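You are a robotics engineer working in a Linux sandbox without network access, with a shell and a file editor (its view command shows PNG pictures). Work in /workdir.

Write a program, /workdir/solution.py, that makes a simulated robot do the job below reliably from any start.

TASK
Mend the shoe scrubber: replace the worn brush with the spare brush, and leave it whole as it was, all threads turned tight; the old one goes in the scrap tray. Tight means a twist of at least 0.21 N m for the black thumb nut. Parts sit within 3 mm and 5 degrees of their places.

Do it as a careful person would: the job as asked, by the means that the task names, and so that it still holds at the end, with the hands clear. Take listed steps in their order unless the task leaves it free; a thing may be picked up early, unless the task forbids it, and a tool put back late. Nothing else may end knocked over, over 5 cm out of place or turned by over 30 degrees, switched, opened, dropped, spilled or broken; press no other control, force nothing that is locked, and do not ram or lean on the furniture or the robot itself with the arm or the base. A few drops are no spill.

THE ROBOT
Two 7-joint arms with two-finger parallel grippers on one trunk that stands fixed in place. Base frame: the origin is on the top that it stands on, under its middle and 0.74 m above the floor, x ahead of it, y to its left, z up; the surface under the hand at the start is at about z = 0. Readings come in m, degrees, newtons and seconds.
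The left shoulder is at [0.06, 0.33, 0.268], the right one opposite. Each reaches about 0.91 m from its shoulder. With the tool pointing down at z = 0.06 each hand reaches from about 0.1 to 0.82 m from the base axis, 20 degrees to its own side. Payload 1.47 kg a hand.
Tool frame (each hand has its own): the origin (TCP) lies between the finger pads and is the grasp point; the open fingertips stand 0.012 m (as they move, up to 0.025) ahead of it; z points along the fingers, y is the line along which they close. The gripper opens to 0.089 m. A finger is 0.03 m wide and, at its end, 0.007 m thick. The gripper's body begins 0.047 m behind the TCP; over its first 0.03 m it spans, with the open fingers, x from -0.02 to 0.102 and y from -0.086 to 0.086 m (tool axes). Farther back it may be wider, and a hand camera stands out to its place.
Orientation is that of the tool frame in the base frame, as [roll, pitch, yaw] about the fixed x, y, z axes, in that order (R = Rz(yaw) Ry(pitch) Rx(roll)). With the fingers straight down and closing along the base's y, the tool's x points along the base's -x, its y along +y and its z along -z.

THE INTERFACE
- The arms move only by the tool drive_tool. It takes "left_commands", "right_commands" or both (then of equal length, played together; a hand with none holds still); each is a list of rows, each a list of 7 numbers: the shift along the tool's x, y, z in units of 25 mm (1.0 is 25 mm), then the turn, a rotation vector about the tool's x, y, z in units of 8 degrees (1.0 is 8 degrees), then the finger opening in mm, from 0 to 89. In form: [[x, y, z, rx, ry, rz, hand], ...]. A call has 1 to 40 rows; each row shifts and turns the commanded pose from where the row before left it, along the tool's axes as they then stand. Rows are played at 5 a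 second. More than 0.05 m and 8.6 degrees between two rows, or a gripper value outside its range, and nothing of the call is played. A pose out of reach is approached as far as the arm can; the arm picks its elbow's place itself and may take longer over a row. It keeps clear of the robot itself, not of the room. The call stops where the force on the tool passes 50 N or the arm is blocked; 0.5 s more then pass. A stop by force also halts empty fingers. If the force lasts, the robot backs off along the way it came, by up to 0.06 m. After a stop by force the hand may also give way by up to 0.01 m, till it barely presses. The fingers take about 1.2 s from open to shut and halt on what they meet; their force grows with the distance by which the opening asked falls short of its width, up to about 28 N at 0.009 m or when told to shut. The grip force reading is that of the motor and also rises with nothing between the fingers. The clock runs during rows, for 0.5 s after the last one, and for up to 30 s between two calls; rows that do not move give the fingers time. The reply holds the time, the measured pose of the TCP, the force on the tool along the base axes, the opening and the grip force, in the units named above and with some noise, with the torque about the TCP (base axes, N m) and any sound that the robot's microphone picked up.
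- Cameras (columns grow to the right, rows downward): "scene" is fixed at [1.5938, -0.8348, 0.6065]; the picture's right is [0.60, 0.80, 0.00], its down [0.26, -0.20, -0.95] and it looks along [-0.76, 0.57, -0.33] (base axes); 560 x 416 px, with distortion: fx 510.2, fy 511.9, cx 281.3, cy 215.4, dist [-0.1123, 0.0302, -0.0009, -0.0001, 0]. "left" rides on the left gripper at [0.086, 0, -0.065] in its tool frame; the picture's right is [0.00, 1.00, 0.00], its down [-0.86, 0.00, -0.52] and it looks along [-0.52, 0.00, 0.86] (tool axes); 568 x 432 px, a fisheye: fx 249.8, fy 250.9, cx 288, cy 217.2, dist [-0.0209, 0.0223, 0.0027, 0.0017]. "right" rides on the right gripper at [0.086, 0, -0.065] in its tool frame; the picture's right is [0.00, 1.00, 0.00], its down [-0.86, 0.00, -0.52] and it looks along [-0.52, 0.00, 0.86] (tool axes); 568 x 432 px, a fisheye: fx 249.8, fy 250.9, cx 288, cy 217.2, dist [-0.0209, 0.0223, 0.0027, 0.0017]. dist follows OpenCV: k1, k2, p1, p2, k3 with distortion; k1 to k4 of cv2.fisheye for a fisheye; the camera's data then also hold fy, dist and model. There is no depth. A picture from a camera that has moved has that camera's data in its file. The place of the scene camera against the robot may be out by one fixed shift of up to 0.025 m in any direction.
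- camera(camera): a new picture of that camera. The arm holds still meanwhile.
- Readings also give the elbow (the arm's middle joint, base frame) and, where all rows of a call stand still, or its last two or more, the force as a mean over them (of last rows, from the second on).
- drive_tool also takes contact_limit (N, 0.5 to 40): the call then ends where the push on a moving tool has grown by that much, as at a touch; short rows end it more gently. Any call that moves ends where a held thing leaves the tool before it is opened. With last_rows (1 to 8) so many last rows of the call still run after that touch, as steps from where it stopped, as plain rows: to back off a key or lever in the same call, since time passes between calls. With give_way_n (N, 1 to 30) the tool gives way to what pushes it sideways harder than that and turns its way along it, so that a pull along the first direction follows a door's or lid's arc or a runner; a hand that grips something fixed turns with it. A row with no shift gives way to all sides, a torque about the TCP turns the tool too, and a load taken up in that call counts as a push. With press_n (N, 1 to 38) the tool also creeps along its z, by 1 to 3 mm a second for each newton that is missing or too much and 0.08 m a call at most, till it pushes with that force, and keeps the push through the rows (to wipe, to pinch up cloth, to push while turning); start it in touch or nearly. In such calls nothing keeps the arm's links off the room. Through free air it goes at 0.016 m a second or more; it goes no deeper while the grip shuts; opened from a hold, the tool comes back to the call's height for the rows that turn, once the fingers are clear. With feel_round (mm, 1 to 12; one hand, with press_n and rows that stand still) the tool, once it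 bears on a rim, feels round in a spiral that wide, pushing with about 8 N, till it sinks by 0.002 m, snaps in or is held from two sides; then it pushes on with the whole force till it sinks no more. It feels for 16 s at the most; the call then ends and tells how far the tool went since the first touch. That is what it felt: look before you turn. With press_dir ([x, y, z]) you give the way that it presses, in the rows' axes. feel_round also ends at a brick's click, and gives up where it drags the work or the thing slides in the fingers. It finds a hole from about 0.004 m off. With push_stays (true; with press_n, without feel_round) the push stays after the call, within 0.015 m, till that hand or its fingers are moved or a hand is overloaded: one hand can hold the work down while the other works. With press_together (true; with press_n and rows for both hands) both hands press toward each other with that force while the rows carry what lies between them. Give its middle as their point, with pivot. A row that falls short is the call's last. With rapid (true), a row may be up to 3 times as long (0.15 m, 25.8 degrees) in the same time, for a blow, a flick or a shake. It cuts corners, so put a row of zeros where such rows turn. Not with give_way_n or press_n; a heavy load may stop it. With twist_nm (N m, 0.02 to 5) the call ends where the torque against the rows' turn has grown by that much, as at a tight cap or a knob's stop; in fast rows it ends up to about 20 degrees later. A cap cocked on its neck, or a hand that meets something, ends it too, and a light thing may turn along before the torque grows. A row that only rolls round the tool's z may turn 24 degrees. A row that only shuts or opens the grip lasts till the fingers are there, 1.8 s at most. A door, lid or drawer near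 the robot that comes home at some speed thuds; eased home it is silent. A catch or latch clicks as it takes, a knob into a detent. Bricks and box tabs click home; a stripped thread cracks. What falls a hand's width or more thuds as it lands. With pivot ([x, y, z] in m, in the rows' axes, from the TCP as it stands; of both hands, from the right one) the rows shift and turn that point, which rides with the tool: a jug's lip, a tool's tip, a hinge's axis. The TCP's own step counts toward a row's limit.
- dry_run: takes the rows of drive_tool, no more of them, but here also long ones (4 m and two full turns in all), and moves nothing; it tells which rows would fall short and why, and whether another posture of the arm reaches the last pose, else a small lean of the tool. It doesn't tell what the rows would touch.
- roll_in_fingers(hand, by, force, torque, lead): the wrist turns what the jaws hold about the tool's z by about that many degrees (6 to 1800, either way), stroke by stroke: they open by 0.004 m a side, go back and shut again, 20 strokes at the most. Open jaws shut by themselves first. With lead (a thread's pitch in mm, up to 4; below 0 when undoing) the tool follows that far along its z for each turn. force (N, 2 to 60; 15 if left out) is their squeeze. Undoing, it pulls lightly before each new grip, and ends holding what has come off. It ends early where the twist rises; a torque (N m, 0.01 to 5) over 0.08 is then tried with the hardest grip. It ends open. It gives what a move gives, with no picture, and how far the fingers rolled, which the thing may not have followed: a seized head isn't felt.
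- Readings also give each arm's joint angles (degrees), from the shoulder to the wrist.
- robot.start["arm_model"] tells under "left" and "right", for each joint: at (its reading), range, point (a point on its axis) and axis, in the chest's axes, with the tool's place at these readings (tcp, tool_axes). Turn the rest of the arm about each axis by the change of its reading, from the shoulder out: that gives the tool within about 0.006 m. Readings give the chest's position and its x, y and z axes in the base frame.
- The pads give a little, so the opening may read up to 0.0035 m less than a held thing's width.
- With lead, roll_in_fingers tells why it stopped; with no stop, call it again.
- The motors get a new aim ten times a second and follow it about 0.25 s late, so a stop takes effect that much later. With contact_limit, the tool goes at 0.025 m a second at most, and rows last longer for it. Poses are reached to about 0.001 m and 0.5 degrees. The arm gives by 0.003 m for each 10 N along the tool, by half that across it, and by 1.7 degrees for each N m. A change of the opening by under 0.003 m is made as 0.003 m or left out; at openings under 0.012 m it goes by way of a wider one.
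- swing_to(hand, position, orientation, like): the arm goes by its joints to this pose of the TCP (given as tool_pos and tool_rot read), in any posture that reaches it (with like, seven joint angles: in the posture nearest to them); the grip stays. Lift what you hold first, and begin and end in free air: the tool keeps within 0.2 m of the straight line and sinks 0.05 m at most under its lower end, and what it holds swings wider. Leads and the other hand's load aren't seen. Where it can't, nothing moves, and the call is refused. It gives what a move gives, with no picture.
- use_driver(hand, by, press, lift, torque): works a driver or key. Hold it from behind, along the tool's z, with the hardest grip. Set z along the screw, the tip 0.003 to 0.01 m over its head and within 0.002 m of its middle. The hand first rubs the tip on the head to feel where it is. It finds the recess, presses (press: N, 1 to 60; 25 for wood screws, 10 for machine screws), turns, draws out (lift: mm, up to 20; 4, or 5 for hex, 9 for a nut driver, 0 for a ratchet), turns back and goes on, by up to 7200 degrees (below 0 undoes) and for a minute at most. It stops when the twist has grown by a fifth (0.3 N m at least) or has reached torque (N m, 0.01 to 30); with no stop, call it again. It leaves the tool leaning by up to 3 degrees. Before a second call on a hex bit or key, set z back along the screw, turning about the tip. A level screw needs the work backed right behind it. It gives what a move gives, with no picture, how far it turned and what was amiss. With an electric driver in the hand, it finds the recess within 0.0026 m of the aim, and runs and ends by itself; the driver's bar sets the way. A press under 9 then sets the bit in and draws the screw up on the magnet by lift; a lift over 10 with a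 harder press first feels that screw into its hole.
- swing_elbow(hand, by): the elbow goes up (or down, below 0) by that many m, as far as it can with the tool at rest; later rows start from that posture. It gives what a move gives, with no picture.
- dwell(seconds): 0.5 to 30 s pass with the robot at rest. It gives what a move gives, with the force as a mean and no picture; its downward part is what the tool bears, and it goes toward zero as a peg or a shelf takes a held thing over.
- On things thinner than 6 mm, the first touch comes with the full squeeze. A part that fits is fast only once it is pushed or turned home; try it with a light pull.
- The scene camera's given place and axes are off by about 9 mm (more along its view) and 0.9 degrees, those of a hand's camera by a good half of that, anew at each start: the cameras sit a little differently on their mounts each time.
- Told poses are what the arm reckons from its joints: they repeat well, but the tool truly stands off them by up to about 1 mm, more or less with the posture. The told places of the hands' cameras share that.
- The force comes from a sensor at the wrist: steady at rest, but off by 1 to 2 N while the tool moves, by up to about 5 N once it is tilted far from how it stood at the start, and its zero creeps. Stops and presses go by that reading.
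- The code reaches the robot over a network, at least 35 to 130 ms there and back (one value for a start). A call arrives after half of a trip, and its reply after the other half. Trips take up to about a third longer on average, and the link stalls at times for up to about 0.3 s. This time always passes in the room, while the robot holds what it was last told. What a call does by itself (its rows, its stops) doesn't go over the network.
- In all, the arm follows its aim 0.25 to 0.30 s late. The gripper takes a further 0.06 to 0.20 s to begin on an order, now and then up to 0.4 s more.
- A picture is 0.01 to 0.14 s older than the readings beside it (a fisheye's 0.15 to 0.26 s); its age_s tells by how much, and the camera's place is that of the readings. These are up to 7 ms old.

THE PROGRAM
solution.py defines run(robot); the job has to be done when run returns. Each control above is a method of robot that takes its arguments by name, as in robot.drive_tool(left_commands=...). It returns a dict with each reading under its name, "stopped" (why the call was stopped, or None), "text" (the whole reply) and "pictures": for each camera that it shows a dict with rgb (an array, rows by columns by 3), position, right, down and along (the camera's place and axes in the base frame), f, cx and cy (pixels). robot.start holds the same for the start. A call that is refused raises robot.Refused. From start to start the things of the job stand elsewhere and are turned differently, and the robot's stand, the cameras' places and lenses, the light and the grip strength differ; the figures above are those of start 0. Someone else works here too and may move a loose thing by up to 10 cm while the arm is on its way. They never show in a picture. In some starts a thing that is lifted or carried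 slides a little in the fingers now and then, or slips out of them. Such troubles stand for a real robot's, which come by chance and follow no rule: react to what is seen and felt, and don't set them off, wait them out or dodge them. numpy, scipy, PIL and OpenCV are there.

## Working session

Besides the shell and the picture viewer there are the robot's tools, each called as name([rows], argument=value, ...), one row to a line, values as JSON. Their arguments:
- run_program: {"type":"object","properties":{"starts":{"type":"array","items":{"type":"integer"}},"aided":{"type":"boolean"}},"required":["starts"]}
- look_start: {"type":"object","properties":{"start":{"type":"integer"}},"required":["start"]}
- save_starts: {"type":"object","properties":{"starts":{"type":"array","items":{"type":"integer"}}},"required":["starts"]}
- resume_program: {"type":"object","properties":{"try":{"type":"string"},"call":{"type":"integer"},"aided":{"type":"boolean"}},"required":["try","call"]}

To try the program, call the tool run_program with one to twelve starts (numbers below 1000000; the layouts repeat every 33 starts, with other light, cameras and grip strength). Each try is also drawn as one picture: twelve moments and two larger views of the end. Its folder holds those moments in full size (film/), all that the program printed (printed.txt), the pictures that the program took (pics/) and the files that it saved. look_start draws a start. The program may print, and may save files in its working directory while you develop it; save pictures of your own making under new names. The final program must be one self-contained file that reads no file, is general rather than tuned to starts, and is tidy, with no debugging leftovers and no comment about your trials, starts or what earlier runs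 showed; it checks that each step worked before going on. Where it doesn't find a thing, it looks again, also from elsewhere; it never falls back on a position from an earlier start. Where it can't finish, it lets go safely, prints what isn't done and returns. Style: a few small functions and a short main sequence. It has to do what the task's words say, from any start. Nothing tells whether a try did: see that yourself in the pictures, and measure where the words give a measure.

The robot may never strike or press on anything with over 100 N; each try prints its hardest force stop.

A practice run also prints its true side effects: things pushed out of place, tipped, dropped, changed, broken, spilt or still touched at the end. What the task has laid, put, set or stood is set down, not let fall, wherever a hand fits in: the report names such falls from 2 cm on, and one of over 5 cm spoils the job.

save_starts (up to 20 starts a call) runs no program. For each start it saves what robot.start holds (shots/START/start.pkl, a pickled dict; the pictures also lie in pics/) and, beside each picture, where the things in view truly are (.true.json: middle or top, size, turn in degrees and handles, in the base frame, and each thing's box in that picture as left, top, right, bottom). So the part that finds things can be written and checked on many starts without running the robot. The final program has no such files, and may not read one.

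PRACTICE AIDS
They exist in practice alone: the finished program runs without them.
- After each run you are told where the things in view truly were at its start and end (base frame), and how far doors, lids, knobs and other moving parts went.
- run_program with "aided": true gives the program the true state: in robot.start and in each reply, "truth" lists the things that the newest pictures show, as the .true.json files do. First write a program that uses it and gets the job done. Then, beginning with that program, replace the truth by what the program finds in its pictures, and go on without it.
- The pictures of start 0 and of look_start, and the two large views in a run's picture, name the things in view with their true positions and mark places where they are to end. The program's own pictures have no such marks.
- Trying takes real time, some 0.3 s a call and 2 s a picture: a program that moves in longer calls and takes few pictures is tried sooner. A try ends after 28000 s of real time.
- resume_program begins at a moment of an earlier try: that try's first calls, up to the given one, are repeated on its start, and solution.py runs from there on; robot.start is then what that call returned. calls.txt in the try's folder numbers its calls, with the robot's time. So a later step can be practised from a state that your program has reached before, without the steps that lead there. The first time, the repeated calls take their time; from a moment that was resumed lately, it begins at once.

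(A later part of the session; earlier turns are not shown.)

```bash
cd /workdir; cat runs/012_start23/log.txt | cut -c1-220 | head -150
```

```text
  #1 t2 l rise<survey<_run n5 [428.1, 477.4, 360.5] [180.0, 0.1, -179.8] F [-0.1, -0.3, -0.2] Tz 0.0 w 0.0889 q [-73, -22, 41, 111, 14, 86, 145] 
  #2 t3 r rise<survey<_run n4 [389.6, -35.4, 360.5] [180.0, 0.1, -180.0] F [-0.1, 0.0, 0.1] Tz 0.0 w 0.0889 q [38, -7, 4, 103, 0, 84, -139] 
  #3 t6 r fly<look_round<survey n14 [144.5, -649.4, 359.5] [-179.9, -0.2, -75.2] F [0.2, -0.2, 0.3] Tz 0.01 w 0.0889 q [-45, -31, -22, 122, -11, 88, 12] 
  #4 t8 l fly<look_round<survey n5 [360.2, 359.8, 389.6] [180.0, 15.2, 115.4] F [0.1, -0.2, -0.2] Tz 0.01 w 0.0889 q [-48, -39, 19, 123, 27, 96, 84] 
  #5 t8 look 0 look_round
  #6 t10 l fly<look_round<survey n7 [360.2, 360.1, 390.5] [-179.8, 15.0, 5.9] F [0.0, -0.2, -0.1] Tz -0.03 w 0.0889 q [-25, -20, 15, 108, 4, 107, -5] 
  #7 t10 look 1 look_round
  #8 t12 l fly<look_round<survey n7 [359.8, 360.2, 389.7] [179.7, 14.8, -104.4] F [-0.3, -0.1, -0.1] Tz -0.03 w 0.0889 q [0, -36, 4, 124, -12, 89, -101] 
  #9 t12 look 2 look_round
   search [(0.91, 635, 139, -92), (0.64, 635, 251, -92), (0.6, 635, 27, -92), (0.57, 564, -44, -124)]
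  #10 t15 l fly<look_round<survey n11 [144.5, 649.6, 358.9] [179.8, 0.1, 75.4] F [-0.2, -0.2, -0.2] Tz 0.0 w 0.0889 q [-57, -29, -13, 122, -6, 87, 7] 
  #11 t18 r fly<look_round<survey n10 [359.4, -219.7, 390.9] [179.9, 15.1, -89.8] F [0.0, -0.1, 0.2] Tz 0.0 w 0.0889 q [-34, -39, 27, 120, 31, 98, 80] 
  #12 t18 look 3 look_round
  #13 t20 r fly<look_round<survey n7 [360.3, -220.3, 390.0] [-179.7, 15.1, 20.4] F [0.1, -0.1, 0.2] Tz -0.01 w 0.0889 q [-12, -18, 25, 105, 6, 107, -8] 
  #14 t20 look 4 look_round
  #15 t22 r fly<look_round<survey n7 [360.1, -219.3, 389.7] [179.9, 15.3, 130.0] F [0.1, -0.2, 0.1] Tz 0.01 w 0.0889 q [13, -34, 13, 122, -8, 86, -106] 
  #16 t22 look 5 look_round
   search [(0.56, 620, 115, -96), (0.48, 620, -44, -92), (0.46, 620, 11, -100), (0.45, 620, -148, -88)]
   search [(0.4, 209, 114, -82), (0.17, 214, 79, -89)]
   search [(0.96, 390, -220, 66)]
   search [(0.72, 375, 415, 18), (0.44, 285, 124, -82), (0.37, 145, 94, -82), (0.26, 755, 635, -86)]
survey [('robot', '(0.0 0.0 0.0|0.0 0.0 0.0)'), ('leaflet', '(636.0 140.0 0.0|0.0 0.0 -92.0)'), ('scrubber', '(210.0 115.0 0.0|0.0 0.0 -82.0)'), ('scrap tray', '(390.0 -220.0 0.0|0.0 0.0 66.0)'), ('spare brush', '(375.0 
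  #17 t26 r fly<_run<run n13 [143.4, -650.9, 360.3] [179.8, 0.2, -75.0] F [0.1, 0.0, 0.2] Tz 0.0 w 0.0889 q [-56, -29, -14, 121, -7, 87, 7] 
  #18 t29 l fly<_run<run n9 [194.2, 225.5, 188.7] [-179.5, 0.2, -38.0] F [0.1, -0.2, 0.1] Tz 0.0 w 0.0889 q [4, -77, 27, 168, 26, 88, -29] 
== left (0.196, 0.225) 0.05547300168650773
  #19 t32 l creep<_run<run n12 [194.7, 225.0, 135.1] [-179.7, 0.2, -37.9] F [0.1, -0.4, -0.1] Tz 0.01 w 0.0418 q [8, -77, 33, 176, 32, 80, -28] 
  #20 t33 l _run<run<<module> n4 [196.1, 224.8, 135.8] [179.9, -0.1, 9.5] F [0.2, -0.1, -0.4] Tz 0.0 w 0.0418 q [2, -80, 38, 176, 38, 83, 14] 
   wind 47 err [-0.1 -0.2  0.8  1.7 -1.7  3. ] room 0.052
  #21 t34 l _run<run<<module> n4 [196.2, 225.5, 134.5] [180.0, 0.1, 56.2] F [0.0, -0.5, -0.1] Tz 0.01 w 0.0418 q [3, -79, 37, 176, 36, 82, 62] 
   wind 94 err [-0.5  0.1 -0.5 -0.   1.7 -2.3] room 0.034
  #22 t36 l _run<run<<module> n4 [196.3, 224.5, 134.8] [-180.0, 0.1, 103.3] F [0.0, -0.2, -0.2] Tz 0.0 w 0.0418 q [2, -80, 38, 176, 38, 83, 108] 
   wind 141 err [ 0.6 -0.2 -0.2 -0.   1.7 -0.5] room 0.031
  #23 t38 l _run<run<<module> n9 [195.5, 225.5, 134.9] [179.8, 0.2, -37.7] F [0.1, -0.4, -0.2] Tz 0.0 w 0.0418 q [32, -68, 7, 178, 7, 71, -6] 
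   wind 0 err [ 0.7  0.1 -0.1  3.5  3.5 -0.5] room 0.052
  #24 t40 l _run<run<<module> n4 [195.9, 224.7, 135.0] [-180.0, 0.0, -85.0] F [0.2, -0.3, 0.0] Tz 0.0 w 0.0418 q [42, -68, -4, 178, -4, 70, -44] 
   wind -47 err [-0.3 -0.1  0.  -0.  -0.  -5.8] room 0.052
  #25 t41 l _run<run<<module> n4 [195.9, 225.0, 134.7] [-179.9, 0.0, -131.4] F [0.1, -0.3, -0.3] Tz 0.0 w 0.0418 q [51, -70, -15, 178, -15, 72, -81] 
   wind -94 err [-0.1 -0.1 -0.3 -1.7  0.   4.7] room 0.034
  #26 t42 l _run<run<<module> n4 [195.9, 225.3, 135.4] [180.0, 0.0, -178.6] F [0.4, -0.3, -0.2] Tz -0.01 w 0.0418 q [60, -73, -26, 177, -25, 76, -120] 
   wind -141 err [-0.1 -0.3  0.4  0.  -0.   1.2] room 0.031
  #27 t45 l _run<run<<module> n9 [196.2, 225.0, 135.0] [179.9, -0.1, -37.3] F [0.2, -0.3, -0.2] Tz 0.01 w 0.0418 q [31, -69, 8, 178, 8, 71, -6] 
   wind 0 err [-0.2  0.1 -0.   1.7 -1.8  6.5] room 0.052
  #28 t46 l rise<_run<run n4 [195.5, 225.3, 190.4] [179.9, -0.1, -37.5] F [0.1, -0.3, -0.2] Tz 0.0 w 0.0418 q [30, -70, 7, 169, 6, 80, -7] 
  #29 t47 l fly<_run<run n2 [215.8, 225.1, 189.5] [-179.9, 0.1, -34.2] F [0.1, -0.5, -0.5] Tz 0.0 w 0.0418 q [27, -64, 6, 168, 6, 76, -6] 
== left (0.215, 0.225) 0.0664692344347994
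  #30 t50 l creep<_run<run n12 [215.0, 224.8, 134.4] [-179.9, 0.2, -34.3] F [0.3, 0.1, 0.0] Tz 0.0 w 0.0418 q [28, -61, 8, 176, 7, 66, -6] 
  #31 t51 l _run<run<<module> n4 [215.0, 225.6, 136.0] [-179.9, -0.4, 13.1] F [0.0, -0.5, -0.2] Tz 0.0 w 0.0418 q [18, -64, 18, 176, 18, 68, 33] 
   wind 47 err [-0.1  0.6  1.  -1.8 -7.   3.7] room 0.067
  #32 t53 l _run<run<<module> n4 [215.1, 225.0, 134.6] [-179.9, 0.1, 59.8] F [-0.2, -0.4, -0.2] Tz 0.0 w 0.0418 q [9, -66, 28, 175, 28, 71, 71] 
   wind 94 err [-0.1 -0.1 -0.4 -1.7  1.7 -1.5] room 0.049
  #33 t54 l _run<run<<module> n4 [215.3, 225.0, 134.8] [-179.9, 0.2, 107.0] F [0.0, -0.1, -0.5] Tz -0.01 w 0.0418 q [-1, -72, 37, 174, 37, 77, 110] 
   wind 141 err [ 0.1 -0.3 -0.2 -1.7  3.5  2. ] room 0.044
  #34 t56 l _run<run<<module> n9 [215.2, 225.3, 134.8] [-179.7, 0.2, -34.6] F [0.1, -0.4, -0.1] Tz 0.0 w 0.0418 q [29, -61, 7, 176, 6, 66, -5] 
   wind 0 err [ 0.   0.4 -0.2 -5.3  3.5 -8.5] room 0.067
  #35 t58 l _run<run<<module> n4 [215.4, 224.6, 135.1] [179.8, -0.3, -81.0] F [0.0, -0.2, -0.5] Tz 0.0 w 0.0418 q [38, -62, -5, 176, -4, 65, -44] 
   wind -47 err [-0.5  0.3  0.1  3.5 -5.2  2. ] room 0.067
  #36 t59 l _run<run<<module> n4 [215.4, 224.8, 135.4] [-180.0, 0.0, -128.1] F [0.1, -0.2, -0.4] Tz 0.0 w 0.0418 q [47, -63, -15, 176, -15, 67, -82] 
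   wind -94 err [ 0.1  0.4  0.4 -0.  -0.   0.3] room 0.049
  #37 t60 l _run<run<<module> n4 [215.2, 225.0, 135.0] [180.0, 0.1, -174.8] F [0.1, -0.2, -0.4] Tz 0.0 w 0.0418 q [57, -66, -26, 175, -25, 70, -120] 
   wind -141 err [ 0.2  0.  -0.   0.   1.7  5.5] room 0.044
  #38 t63 l _run<run<<module> n9 [214.3, 225.0, 134.6] [-179.6, -0.1, -34.0] F [0.1, 0.1, -0.4] Tz -0.01 w 0.0418 q [28, -62, 8, 176, 7, 66, -5] 
   wind 0 err [ 0.6 -0.4 -0.4 -7.  -1.7  2. ] room 0.067
  #39 t64 l rise<_run<run n4 [214.5, 225.3, 190.4] [-179.7, -0.1, -34.1] F [0.2, -0.1, -0.2] Tz 0.0 w 0.0418 q [27, -65, 6, 168, 6, 76, -6] 
  #40 t67 l fly<_run<run n9 [145.6, 650.6, 359.6] [-180.0, 0.1, 75.2] F [0.3, -0.2, -0.1] Tz 0.0 w 0.0418 q [-24, -37, -35, 121, -20, 91, 22] 
  #41 t71 r fly<_run<run n16 [197.4, 225.6, 188.9] [-179.8, -0.2, -64.9] F [0.3, -0.3, 0.1] Tz 0.0 w 0.0889 q [-50, -47, 105, 92, 46, 77, 113] 
== right (0.196, 0.225) 0.057045085889264345
  #42 t74 r creep<_run<run n12 [197.6, 225.2, 134.5] [-179.8, -0.2, -64.8] F [0.1, -0.3, 0.2] Tz 0.0 w 0.0418 q [-52, -48, 111, 97, 47, 70, 112] 
  #43 t75 r _run<run<<module> n2 [195.4, 225.1, 135.6] [179.7, 0.0, -64.8] F [0.3, -0.2, 0.1] Tz 0.01 w 0.0418 q [-52, -48, 111, 97, 47, 70, 112] 
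   wind -141 err [ 0.3 -0.5  0.6  5.2  0.  -0.5] room 0.052
  #44 t76 r _run<run<<module> n4 [195.9, 225.1, 135.0] [179.7, 0.0, -47.6] F [0.3, -0.3, -0.1] Tz 0.0 w 0.0418 q [-53, -46, 114, 97, 45, 69, 96] right hand out of reach, approached as far as the arm can: row 2 (row 2: th
   wind -94 err [ 1.000e-01 -0.000e+00 -0.000e+00  5.100e+00  1.400e+00 -5.207e+02] room 0.052
  #45 t77 r _run<run<<module> n5 [195.9, 225.1, 135.0] [179.7, 0.0, -47.7] F [0.3, -0.3, 0.1] Tz -0.01 w 0.0418 q [-53, -46, 113, 97, 45, 69, 96] right hand out of reach, approached as far as the arm can: row 1 (row 1: t
   wind -47 err [ 1.0000e-01 -0.0000e+00 -0.0000e+00  4.4000e+00  3.5000e+00 -1.3427e+03] room 0.041
  #46 t78 r _run<run<<module> n8 [195.9, 225.1, 134.9] [179.7, 0.0, -47.2] F [0.1, -0.1, 0.0] Tz 0.0 w 0.0418 q [-53, -46, 114, 97, 45, 69, 96] right hand out of reach, approached as far as the arm can: row 1 (row 1: the
   wind 0 err [ 1.0000e-01 -0.0000e+00 -1.0000e-01  3.0000e+00  5.6000e+00 -2.1543e+03] room 0.041
  #47 t78 r _run<run<<module> n10 [195.9, 225.1, 135.0] [179.7, 0.0, -47.2] F [0.2, -0.2, 0.0] Tz 0.0 w 0.0418 q [-53, -46, 114, 97, 45, 69, 96] right hand out of reach, approached as far as the arm can: row 1 (row 1: th
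   wind 47 err [ 1.0000e-01 -0.0000e+00 -0.0000e+00  7.0000e-01  7.8000e+00 -2.9746e+03] room 0.008
  #48 t79 r _run<run<<module> n12 [195.9, 225.1, 134.9] [179.7, 0.0, -47.2] F [0.3, -0.1, 0.0] Tz -0.01 w 0.0418 q [-53, -46, 114, 97, 45, 69, 96] right hand out of reach, approached as far as the arm can: row 1 (row 1: 
   wind 94 err [ 1.0000e-01 -0.0000e+00 -1.0000e-01  2.2000e+00 -6.5000e+00  2.4883e+03] room 0.017
  #49 t80 r _run<run<<module> n15 [195.9, 225.1, 134.9] [179.7, 0.0, -47.2] F [0.2, -0.2, 0.0] Tz -0.01 w 0.0418 q [-53, -46, 114, 97, 45, 69, 96] right hand out of reach, approached as far as the arm can: row 1 (row 1: 
   wind 141 err [ 1.000e-01 -0.000e+00 -1.000e-01  4.000e+00 -4.400e+00  1.668e+03] room 0.037
  #50 t81 r rise<_run<run n4 [195.9, 225.1, 134.9] [179.7, 0.0, -47.2] F [0.3, -0.3, 0.0] Tz 0.0 w 0.0418 q [-53, -46, 114, 97, 45, 69, 96] right hand out of reach, approached as far as the arm can: row 1 (row 1: the arm
  #51 t81 r rise<fly<_run n4 [195.9, 225.1, 134.9] [179.7, 0.0, -47.2] F [0.2, -0.3, 0.0] Tz 0.0 w 0.0418 q [-53, -46, 114, 97, 45, 69, 96] right hand out of reach, approached as far as the arm can: row 1 (row 1: the arm
  #52 t82 r fly<_run<run n2 [215.3, 224.8, 191.0] [-179.7, 0.1, -66.5] F [0.1, -0.2, 0.0] Tz 0.0 w 0.0418 q [-53, -46, 107, 92, 44, 76, 114] 
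== right (0.215, 0.225) 0.06764296701675743
  #53 t86 r creep<_run<run n13 [215.8, 224.9, 133.5] [-179.8, 0.1, -66.4] F [0.1, -0.3, 0.2] Tz 0.01 w 0.0418 q [-54, -48, 112, 96, 48, 70, 112] 
  #54 t86 r _run<run<<module> n2 [214.8, 225.0, 135.7] [-179.7, 0.1, -66.9] F [0.2, -0.3, 0.0] Tz 0.0 w 0.0418 q [-54, -48, 111, 96, 48, 70, 113] 
   wind -141 err [ 0.1 -0.2  0.7 -5.2  1.7 -5.2] room 0.067
  #55 t88 r _run<run<<module> n4 [214.5, 225.7, 134.8] [179.8, 0.2, -19.5] F [0.4, -0.3, 0.0] Tz 0.0 w 0.0418 q [-58, -44, 118, 96, 42, 67, 68] 
   wind -94 err [ 0.7  0.5 -0.2  3.5  3.5  1.8] room 0.067
  #56 t89 r _run<run<<module> n4 [214.9, 224.2, 135.5] [-179.8, 0.1, 27.3] F [0.4, -0.3, 0.1] Tz 0.0 w 0.0418 q [-62, -38, 125, 97, 35, 63, 25] 
   wind -47 err [ 0.5 -0.7  0.5 -3.5  1.7 -1.7] room 0.059
  #57 t90 r _run<run<<module> n4 [216.0, 225.4, 134.8] [179.8, 0.0, 74.6] F [0.2, -0.3, -0.1] Tz 0.0 w 0.0418 q [-68, -34, 134, 97, 27, 60, -18] 
   wind 0 err [-0.7 -0.9 -0.2  3.5 -0.   3.6] room 0.054
  #58 t92 r _run<run<<module> n4 [214.0, 225.0, 134.6] [-179.8, 0.0, 121.4] F [0.0, -0.3, 0.0] Tz 0.0 w 0.0418 q [-75, -31, 143, 98, 21, 59, -61] 
   wind 47 err [-0.5  0.9 -0.4 -3.5  0.   0.1] room 0.027
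  #59 t93 r _run<run<<module> n4 [215.2, 224.7, 134.4] [-180.0, 0.2, 144.6] F [0.1, -0.3, -0.2] Tz 0.0 w 0.0418 q [-77, -30, 146, 98, 19, 58, -82] right hand out of reach, approached as far as the arm can: row 2 (row 2: 
   wind 94 err [ 3.000e-01  1.000e-01 -6.000e-01 -7.000e-01  3.400e+00 -4.153e+02] room 0.025
  #60 t94 r _run<run<<module> n5 [215.1, 224.7, 134.6] [180.0, 0.2, 144.4] F [0.2, -0.3, 0.1] Tz 0.0 w 0.0418 q [-77, -30, 146, 98, 19, 58, -82] right hand out of reach, approached as far as the arm can: row 1 (row 1: th
   wind 141 err [ 3.0000e-01  2.0000e-01 -4.0000e-01 -2.2000e+00  3.0000e+00 -1.2391e+03] room 0.055
  #61 t94 r rise<_run<run n4 [215.1, 224.7, 134.6] [180.0, 0.2, 144.4] F [0.1, -0.3, 0.1] Tz 0.01 w 0.0418 q [-77, -30, 146, 98, 19, 58, -82] right hand out of reach, approached as far as the arm can: row 1 (row 1: the a
```

```bash
cd /workdir; cat src/a_head.py src/b_vision.py
```

```text
"""Mend the shoe scrubber: take it apart, swap the worn brush for the spare one, and screw it together again.

Things are found by matching their shapes to the hand cameras' pictures. Lengths are in metres, angles in degrees.
"""
from collections import namedtuple

import cv2
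import numpy as np
from numpy.linalg import inv, norm
from scipy import ndimage
from scipy.spatial.transform import Rotation

HOVER = 0.19        # height of the grasp point at which a hand and its load pass over the scrubber
HIGH = 0.36         # height at which they pass over the leaflet too
LEAD = 0.00125      # rise of the thumb nuts' thread in one turn
TIGHT = 0.33        # N m, comfortably over the 0.21 asked for
ROLL = 23.5         # turn of the wrist in one row of a stroke
STILL = np.zeros(6)  # a row that does not move the tool
TRIES = 5


class Trouble(Exception):
    """The job cannot be finished."""


class Mishap(Trouble):
    """A step went wrong in a way that another try may put right."""


# ---------------------------------------------------------------- poses

def frame(x=0.0, y=0.0, z=0.0, yaw=0.0, pitch=0.0, roll=0.0):
    pose = np.eye(4)
    pose[:3, :3] = Rotation.from_euler('xyz', [roll, pitch, yaw], degrees=True).as_matrix()
    pose[:3, 3] = x, y, z
    return pose


def downward(x, y, z, facing, lean=0.0):
    """A tool pose with the fingers down and the camera looking towards `facing`."""
    return frame(x, y, z, facing, 180 + lean)


def nudge(vector):
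    pose = frame(*vector[:3])
    pose[:3, :3] = Rotation.from_rotvec(vector[3:]).as_matrix()
    return pose


def change(pose, goal):
    """The shift and the rotation vector that lead from a pose to a goal, in the pose's own axes."""
    step = inv(pose) @ goal
    return np.r_[step[:3, 3], Rotation.from_matrix(step[:3, :3]).as_rotvec()]


def raised(pose, by):
    return frame(z=by) @ pose


def at_height(pose, z):
    return raised(pose, z - pose[2, 3])


def moved(pose, points):
    return points @ pose[:3, :3].T + pose[:3, 3]


def heading(pose):
    return np.degrees(np.arctan2(-pose[0, 1], pose[1, 1]))


def apart(a, b):
    return norm(a[:2, 3] - b[:2, 3])


def wrap(angle):
    return (angle + 180) % 360 - 180


# ---------------------------------------------------------------- shapes

Solid = namedtuple('Solid', 'colour low high corner hole')


def box(colour, x, y, z, corner=0.002, hole=False):
    """An upright box with rounded corners. Its colour is None if its outline is of no use, 'any' if it has none."""
    x, y = (np.sort(side) if np.ndim(side) else (-side, side) for side in (x, y))
    return Solid(colour, np.array([x[0], y[0], z[0]]), np.array([x[1], y[1], z[1]]), corner, hole)


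def disc(colour, x, y, radius, z, hole=False):
    return box(colour, (x - radius, x + radius), (y - radius, y + radius), z, radius, hole)


def placed(solids, pose):
    ends = [np.sort(moved(pose, np.array([solid.low, solid.high])), axis=0) for solid in solids]
    return [solid._replace(low=low, high=high) for solid, (low, high) in zip(solids, ends)]


def lattice(low, high, counts):
    axes = [np.linspace(a, b, n) for a, b, n in zip(low, high, counts)]
    return np.stack(np.meshgrid(*axes, indexing='ij'), -1).reshape(-1, len(axes))


def distance(points, solids):
    """How far each point (in space, or in plan) is from the nearest of the solids."""
    axes = points.shape[-1]
    low, high = np.array([[solid.low[:axes], solid.high[:axes]] for solid in solids]).swapaxes(0, 1)
    corner = np.array([solid.corner for solid in solids])
    beyond = np.maximum(low - points[..., None, :], points[..., None, :] - high)
    sideways = norm((beyond[..., :2] + corner[:, None]).clip(0), axis=-1) - corner
    return np.hypot(sideways.clip(0), beyond[..., 2:].clip(0).sum(-1)).min(-1)


def hidden(points, eye, solids):
    """Which points have one of the solids between them and the eye."""
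    ray = eye - points + 1e-9
    covered = np.zeros(len(points), bool)
    for solid in solids:
        if not solid.hole:
            a, b = (solid.low - points) / ray, (solid.high - points) / ray
            covered |= np.minimum(a, b).max(1).clip(0) < np.maximum(a, b).min(1).clip(None, 1)
    return covered


def outline(solid, step):
    """Points round a solid as seen from above, and the directions that lead out of it there."""
    middle, core = (solid.low + solid.high)[:2] / 2, (solid.high - solid.low)[:2] / 2 - solid.corner
    points, normals = [], []
    if solid.corner > 0.003:
        count = 4 * max(3, round(2.4 * solid.corner / step))
        for angle in (np.arange(count) + 0.5) * 2 * np.pi / count:
            normals.append(np.array([np.cos(angle), np.sin(angle)]))
            points.append(np.sign(normals[-1]) * core)
    for normal in np.array([[1.0, 0], [-1, 0], [0, 1], [0, -1]]):
        along = np.abs(normal[::-1]) * core
        count = int(2 * norm(along) / step)
        for share in (np.arange(count) + 0.5) / max(count, 1):
            normals.append(normal)
            points.append(normal * core + (2 * share - 1) * along)
    normals = np.reshape(normals, (-1, 2))
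    return middle + np.reshape(points, (-1, 2)) + normals * solid.corner, normals


def sole_brush(bristles):
    return [box('wood', 0.088, 0.0182, (0, 0.0115), 0.005), box(bristles, 0.063, 0.0153, (0.014, 0.0254)),
            *(disc('any', x, 0, 0.0038, (0, 0.0115), hole=True) for x in (-0.077, 0.077))]


def fingers(width):
    """The gripper as its own camera sees it."""
    tip = np.interp(width, [0.02, 0.045, 0.06, 0.075, 0.089], [0.025, 0.0233, 0.021, 0.017, 0.0123])
    jaw = width / 2
    spans = [((jaw - 0.002, jaw + 0.012), (-0.045, 0.002)), ((jaw, jaw + 0.028), (-0.06, -0.018)),
             ((0.02, jaw + 0.04), (-0.1, -0.045))]
    return [box(None, (-0.04, 0.043), 0.06, (-0.1, -0.045)),
            *(box(None, 0.018, side * np.array(y), tip + np.array(z)) for y, z in spans for side in (1, -1))]


BASE = [box('green', 0.13, 0.108, (0, 0.0044), 0.012),
        *(box(None, (0.094 * side, 0.122 * side), 0.095, (0.007, 0.021)) for side in (1, -1)),
        *(disc(None, 0.108 * side, 0, 0.004, (0.021, 0.096)) for side in (1, -1)),
        *placed(sole_brush('yellow'), frame(0, 0.074, 0.007)), *placed(sole_brush('yellow'), frame(0, -0.074, 0.007))]
SIDE_BRUSH = [box('wood', (-0.0321, -0.0182), 0.092, (0.003, 0.0575)), box('any', (-0.048, 0.0138), 0.095, (0, 0.0028)),
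              box('moss', (-0.052, -0.0321), 0.085, (0.014, 0.055)), disc(None, 0, 0, 0.008, (0.003, 0.062)),
              *(disc('any', 0, y, 0.0043, (0, 0.0028), hole=True) for y in (-0.0702, 0.0702))]
NUT = [disc('black', 0, 0, 0.0159, (0.0066, 0.0192)), disc(None, 0, 0, 0.008, (0, 0.0066))]
TRAY = [box('red', 0.118, 0.058, (0, 0.034), 0.01)]
LEAFLET = [box(None, 0.21, (-0.097 + 0.466 * z, 0.097), (z, z + 0.045)) for z in np.arange(0, 0.26, 0.045)]
STAND = [box(None, (-0.1, 0.055), 0.045, (0, 0.12)), box(None, (-0.1, 0.01), 0.025, (0.12, 1)),
         *(disc(None, 0.06, y, 0.06, (0, 0.33)) for y in (-0.33, 0.33))]
HAND_BALLS = np.array([[0, 0, -0.11, 0.055], [0, 0, -0.2, 0.06], [0.085, 0, -0.075, 0.028], [0.05, 0, -0.1, 0.035],
                       *([0, side * y, z, 0.018] for y, z in ((0.03, 0.003), (0.045, -0.025), (0.06, -0.055))
                         for side in (1, -1))])
STUD_TOP = 0.096
NUT_SEAT = 0.083
THREAD_TOP = 0.091      # height of a nut's foot where it begins to take the thread


def colour_marks(solids):
    """Points that show each solid's colour from above (weight over 0) and points beside it that do not."""
    marks = []
    colours = {solid.colour for solid in solids} - {None, 'any'}
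    for colour in sorted(colours):
        own = [solid for solid in solids if solid.colour == colour]
        on, beside = [], []
        for solid in own:
            counts = np.clip((solid.high - solid.low)[:2] / 0.01, 2, 12).astype(int)
            edge, normals = outline(solid, 0.025)
            inset = 0.004 + solid.corner / 4
            for group, flat in ((on, lattice(solid.low[:2] + inset, solid.high[:2] - inset, counts)),
                                (beside, edge + 0.009 * normals)):
                points = np.c_[flat, np.full(len(flat), solid.high[2] + 1e-4)]
                group.extend(points[~hidden(points, np.array([0, 0, 9.0]), solids)])
        for group, sign in ((on, 1), (beside, -1)):
            marks += [(point, colour, sign / len(group) / len(colours)) for point in group]
    return marks


def leaflet_marks():
    """The pictures printed on the leaflet's leaning face, and the white paper round each of them."""
    pictures = [*((u, 0.192, 0.042, 0.036) for u in (-0.137, -0.04, 0.058, 0.155)),
                (-0.148, 0.053, 0.045, 0.04), (-0.035, 0.07, 0.055, 0.055), (0.128, 0.07, 0.068, 0.072)]
    marks = []
    for u, v, wide, tall in pictures:
        face = frame(0, -0.097, 0, roll=65) @ frame(u, v)
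        corner = np.array([wide, tall, 0])
        for reach, sign in ((0.25, -1), (1, 1)):
            points = moved(face, lattice(-reach * corner, reach * corner, (2, 2, 1)))
            marks += [(point, 'pale', sign / 4 / len(pictures)) for point in points]
    return marks


class Thing:
    def __init__(self, name, solids, turns=(0, 180)):
        self.name, self.own_solids, self.turns = name, solids, turns    # it looks the same after each of the turns
        self.pose = None
        self.level = True       # known to stand flat
        self.parts = []

    @property
    def solids(self):
        return self.own_solids + [s for part in self.parts for s in placed(part.own_solids, part.seat)]


class Part(Thing):
    """A loose part: where it sits on the scrubber, how it can be gripped, and how wide it is there."""

    def __init__(self, name, solids, turns, seat, grasps, width):
        super().__init__(name, solids, turns)
        self.seat, self.grasps, self.width = seat, grasps, width
        self.threaded = solids is NUT


def make_nut(yaw):
    turns = range(0, 360, 30)
    return Part('thumb nut', NUT, turns, frame(yaw=yaw) @ frame(0.108, 0, NUT_SEAT),
                [downward(0, 0, 0.028, turn) for turn in turns], 0.031)


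def make_side_brush(yaw):
    return Part('side brush', SIDE_BRUSH, (0,), frame(yaw=yaw) @ frame(0.108, 0, 0.021),
                [downward(-0.022, 0, 0.054, turn) for turn in (90, -90)], 0.061)


def make_sole_brush(name, bristles):
    """It is gripped near its middle, or by one end with the hand leaning, which reaches farther."""
    grasps = [frame(yaw=turn) @ downward(along, 0, 0.027, 0, lean)
              for along, lean in ((0.015, 0), (0.06, 35)) for turn in (0, 180)]
    return Part(name, sole_brush(bristles), (0, 180), frame(0, 0, 0.007), grasps, 0.036)


# ---------------------------------------------------------------- seeing

def ramp(values, zero, one):
    return np.clip((values - zero) / (one - zero), 0, 1)


def sample(image, pixels):
    """The image's values at a 2-D array of pixel positions."""
    return cv2.remap(image, pixels.astype(np.float32), None, cv2.INTER_LINEAR)


def table_white(picture):
    """The logarithm of the table's colour, as that camera shows it."""
    levels = np.log(picture['rgb'][:330].reshape(-1, 3) + 6.0)
    tint = levels - levels[:, 1:2]
    grey = (norm(tint, axis=1) < 0.2) & (levels[:, 1] > 4.4)
    grey &= norm(tint - np.median(tint[grey], axis=0), axis=1) < 0.06
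    return np.median(levels[grey], axis=0).astype(np.float32)


def sort_colours(rgb, white):
    """How surely each pixel has each of the colours that matter here."""
    levels = np.log(cv2.GaussianBlur(rgb, (0, 0), 0.6) + 6) - white
    light = levels[..., 1]
    warm, blue = levels[..., 0] - light, levels[..., 2] - light
    tint = np.hypot(warm, blue)
    green = ramp(warm, -0.06, -0.2)
    return dict(green=green, moss=green, red=ramp(warm, 0.45, 0.7),
                wood=ramp(warm, 0.06, 0.14) * ramp(warm, 0.6, 0.45) * ramp(blue, -0.1, -0.2) * ramp(blue, -0.95, -0.7),
                yellow=ramp(-blue - 1.5 * warm, 0.05, 0.2) * ramp(warm, 0, 0.08) * ramp(light, -0.1, -0.4),
                black=ramp(light, -0.25, -0.9) * ramp(tint, 0.25, 0.15),
                brown=ramp(light, -0.7, -1.2) * ramp(warm, -0.08, 0) * ramp(tint, 0.6, 0.4),
                pale=ramp(tint, 0.17, 0.1) * ramp(light, -0.85, -0.6))


class View:
    """One picture of a hand camera."""

    def __init__(self, hand, picture):
        self.hand, self.picture, self.tool = hand, picture, hand.pose
        self.told = frame(*picture['position'])
        self.told[:3, :3] = Rotation.from_matrix(np.c_[picture['right'], picture['down'], picture['along']]).as_matrix()
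        self.rgb = cv2.GaussianBlur(picture['rgb'].astype(np.float32), (0, 0), 0.6)
        self.colours = sort_colours(self.rgb, hand.white)
        self.past_fingers = np.zeros(self.rgb.shape[:2], np.float32)
        cv2.circle(self.past_fingers, (round(picture['cx']), round(picture['cy'])), 268, 1, -1)
        self.past_fingers[:4], self.past_fingers[-4:] = 0, 0
        self.blank(self.past_fingers, fingers(hand.width), self.tool, 0)
        self.past_load = self.past_fingers.copy()
        if hand.load:
            self.blank(self.past_load, hand.load.solids, self.tool @ hand.held, 0.004)

    @property
    def camera(self):
        return self.told @ self.hand.mount

    def pixels(self, points, pose=np.eye(4), camera=None):
        x, y, z = np.moveaxis(moved(inv(self.camera if camera is None else camera) @ pose, points), -1, 0)
        radius = np.hypot(x, y) + 1e-12
        angle = np.arctan2(radius, z)
        scale = angle * np.polyval([*self.picture['dist'][::-1], 1], np.minimum(angle, 1.6) ** 2) / radius
        return np.stack([self.picture['f'] * scale * x + self.picture['cx'],
                         self.picture['fy'] * scale * y + self.picture['cy']], -1)

    def blank(self, mask, solids, pose, margin):
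        for solid in solids:
            corners = self.pixels(lattice(solid.low - margin, solid.high + margin, (5, 5, 5)), pose)
            cv2.fillConvexPoly(mask, cv2.convexHull(corners.round().astype(np.int32)), 0)


def colour_map(views, colour, points):
    """How surely a 2-D array of points has a colour, near and steep views counting most; and which are seen at all."""
    total, weights = 0, 1e-9
    for view in views:
        pixels, ray = view.pixels(points), view.camera[:3, 3] - points
        weight = sample(view.past_load, pixels) * ray[..., 2].clip(0) ** 2 / norm(ray, axis=-1) ** 4
        total, weights = total + weight * sample(view.colours[colour], pixels), weights + weight
    return (total / weights).astype(np.float32), weights > 1e-3


def floor_grid(middle, radius, cell):
    count = 2 * round(radius / cell) + 1
    corner = np.array([count // 2 * cell, count // 2 * cell, 0])
    return lattice(np.r_[middle, 0] - corner, np.r_[middle, 0] + corner, (count, count, 1)).reshape(count, count, 3)


def search(views, marks, turns, near, radius, cell=0.005):
    """Upright poses round a given one at which the marks suit the pictures, best first, with scores up to 1."""
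    pad = int(max(norm(point[:2]) for point, _, _ in marks) / cell) + 1
    grid = floor_grid(near[:2, 3], radius + pad * cell, cell)
    size = len(grid) - 2 * pad
    layers = {}
    for point, colour, _ in marks:
        key = colour, round(point[2], 2)
        if key not in layers:
            shown, seen = colour_map(views, colour, grid + [0, 0, point[2]])
            layers[key] = np.where(seen, shown, np.float32(0.3))
    yaws = heading(near) + (np.arange(-180, 180, 4 * len(turns)) / len(turns) if len(turns) <= 2 else np.zeros(1))
    scores = np.zeros((len(yaws), size, size), np.float32)
    for score, yaw in zip(scores, yaws):
        shifts = np.round(moved(frame(yaw=yaw), np.array([mark[0] for mark in marks])) / cell).astype(int) + pad
        for (point, colour, weight), (i, j, _) in zip(marks, shifts):
            score += weight * layers[colour, round(point[2], 2)][i:i + size, j:j + size]
    best = scores.max(0)
    peaks = np.argwhere((best == ndimage.maximum_filter(best, 9)) & (best > 0.15))
    found = [(best[i, j], frame(*grid[i + pad, j + pad], yaws[scores[:, i, j].argmax()])) for i, j in peaks]
    return sorted(found, key=lambda candidate: -candidate[0])


def silhouette(solids, eye):
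    """The solids' edges that the eye can see: points, outward directions and the colours inside them."""
    edges = []
    for solid in solids:
        if solid.colour not in (None, 'moss'):
            flat, normals = outline(solid, 0.004)
            near_side = (((eye[:2] - flat) * normals).sum(1) > 0) & (not solid.hole)
            points = np.c_[flat, np.where(near_side, solid.low[2], solid.high[2])]
            normals = np.c_[normals, np.zeros(len(flat))] * (-1 if solid.hole else 1)
            seen = ~hidden(points + 0.001 * normals + [0, 0, 0.0005], eye, [s for s in solids if s is not solid])
            edges.append((points[seen], normals[seen], np.full(seen.sum(), solid.colour)))
    return [np.concatenate(column) for column in zip(*edges)]


Edges = namedtuple('Edges', 'view points normals across pixels found')


def find_edges(view, solids, pose, reach, in_hand):
    """Look up to about `reach` pixels across each expected edge for a real one with the right colour inside it."""
    points, normals, colours = silhouette(solids, (inv(pose) @ view.camera)[:3, 3])
    pixels = view.pixels(points, pose)
    shown = sample(view.past_fingers if in_hand else view.past_load, pixels[None])[0] > 0.99
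    points, normals, colours, pixels = points[shown], normals[shown], colours[shown], pixels[shown]
    if not shown.any():
        return Edges(view, points, normals, pixels, pixels, np.zeros(0, bool))
    along = view.pixels(points + 1e-4 * np.cross(normals, [0, 0, 1]), pose) - pixels
    along /= norm(along, axis=1, keepdims=True)
    across = along[:, ::-1] * [1, -1]
    across *= np.sign(((view.pixels(points + 1e-4 * normals, pose) - pixels) * across).sum(1, keepdims=True))
    steps = np.arange(-reach - 3, reach + 3.01, 0.5)
    lines = pixels[:, None] + across[:, None] * steps[:, None]
    profile = sum(sample(view.rgb, lines + k * along[:, None]) for k in (-1, 0, 1)) / 3
    slope = norm(profile[:, 2:] - profile[:, :-2], axis=2)[:, 5:-5]
    share = np.tile(-steps / 10, (len(lines), 1))
    for colour in set(colours) - {'any'}:
        share[colours == colour] = sample(view.colours[colour], lines[colours == colour])
    contrast = np.maximum(share[:, :-12], share[:, 3:-9]) - np.minimum(share[:, 12:], share[:, 9:-3])
    steps = steps[6:-6]
    score = slope.clip(0, 40) * contrast.clip(0, 1) * np.exp(-0.5 * (steps / reach) ** 2)
    score = score[:, 1:-1] * (slope[:, 1:-1] >= slope[:, :-2]) * (slope[:, 1:-1] > slope[:, 2:])
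    best = score.argmax(1) + 1
    before, peak, after = (slope[np.arange(len(best)), best + k] for k in (-1, 0, 1))
    offset = steps[best] + 0.25 * (before - after) / np.minimum(before - 2 * peak + after, -1e-6)
    return Edges(view, points, normals, across, pixels + across * offset.clip(-reach, reach)[:, None], score.max(1) > 4)


FLAT = (0.03, 0.03, 0, 0, 0, 0.3)           # how far a fit may shift (m) and turn (radians) a thing along each axis
ROUND = (0.03, 0.03, 0, 0, 0, 0)
ASKEW = (0.03, 0.03, 0.02, 0.1, 0.2, 0.3)
SLIDE = (0.01, 0.001, 0.005, 0, 0.1, 0.02)   # the same for a load, in the axes of the tool
CAMERA_PLAY = (0.004, 0.004, 0.008, 0.008, 0.008, 0.008)
ROUGH, FINE = (14, 10, 7, 5, 3, 2, 2), (5, 3, 2, 2)


def fit(views, solids, guess, play, reaches=ROUGH, in_hand=False, calibrate=False):
    """The pose near the guess that lays the solids' edges on the pictures', and the share of them that it explains.

    A load moves about the grasp point. With `calibrate`, the place of the camera on its hand is corrected too.
    """
    hand = views[0].hand
    mount = hand.mount
    play = np.r_[play, np.multiply(CAMERA_PLAY, calibrate)]
    free = np.diag(play)[:, play > 0]
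    shift = np.zeros(free.shape[1])
    pivot = views[0].tool if in_hand else guess

    def posed(trial):
        return pivot @ nudge((free @ trial)[:6]) @ inv(pivot) @ guess

    def misses(trial, edges):
        pose, camera = posed(trial), mount @ nudge((free @ trial)[6:])
        return np.concatenate([((e.view.pixels(e.points, pose, e.view.told @ camera) - e.pixels) * e.across).sum(1)
                               for e in edges])

    for reach in reaches:
        edges = [find_edges(view, solids, posed(shift), reach, in_hand) for view in views]
        found = np.concatenate([e.found for e in edges])
        if found.sum() < 6:
            return guess, 0.0
        miss = misses(shift, edges)
        slopes = np.array([(misses(shift + 1e-4 * axis, edges) - miss) / 1e-4 for axis in np.eye(len(shift))]).T
        step = np.zeros(len(shift))
        for _ in range(6):
            weighted = slopes.T * found / (1 + ((miss + slopes @ step) / (0.25 * reach)) ** 2)
            step = -np.linalg.solve(weighted @ slopes + reach * np.eye(len(shift)), weighted @ miss + reach * shift)
        shift = shift + step
        hand.mount = mount @ nudge((free @ shift)[6:])
    explained = found & (np.abs(miss + slopes @ step) < 1.2)
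    lengthwise = np.abs(np.concatenate([e.normals for e in edges])[:, 0]) > 0.7
    shares = [explained[group].mean() for group in (lengthwise, ~lengthwise) if group.sum() >= 6]
    return posed(shift), min(shares, default=0.0)
```

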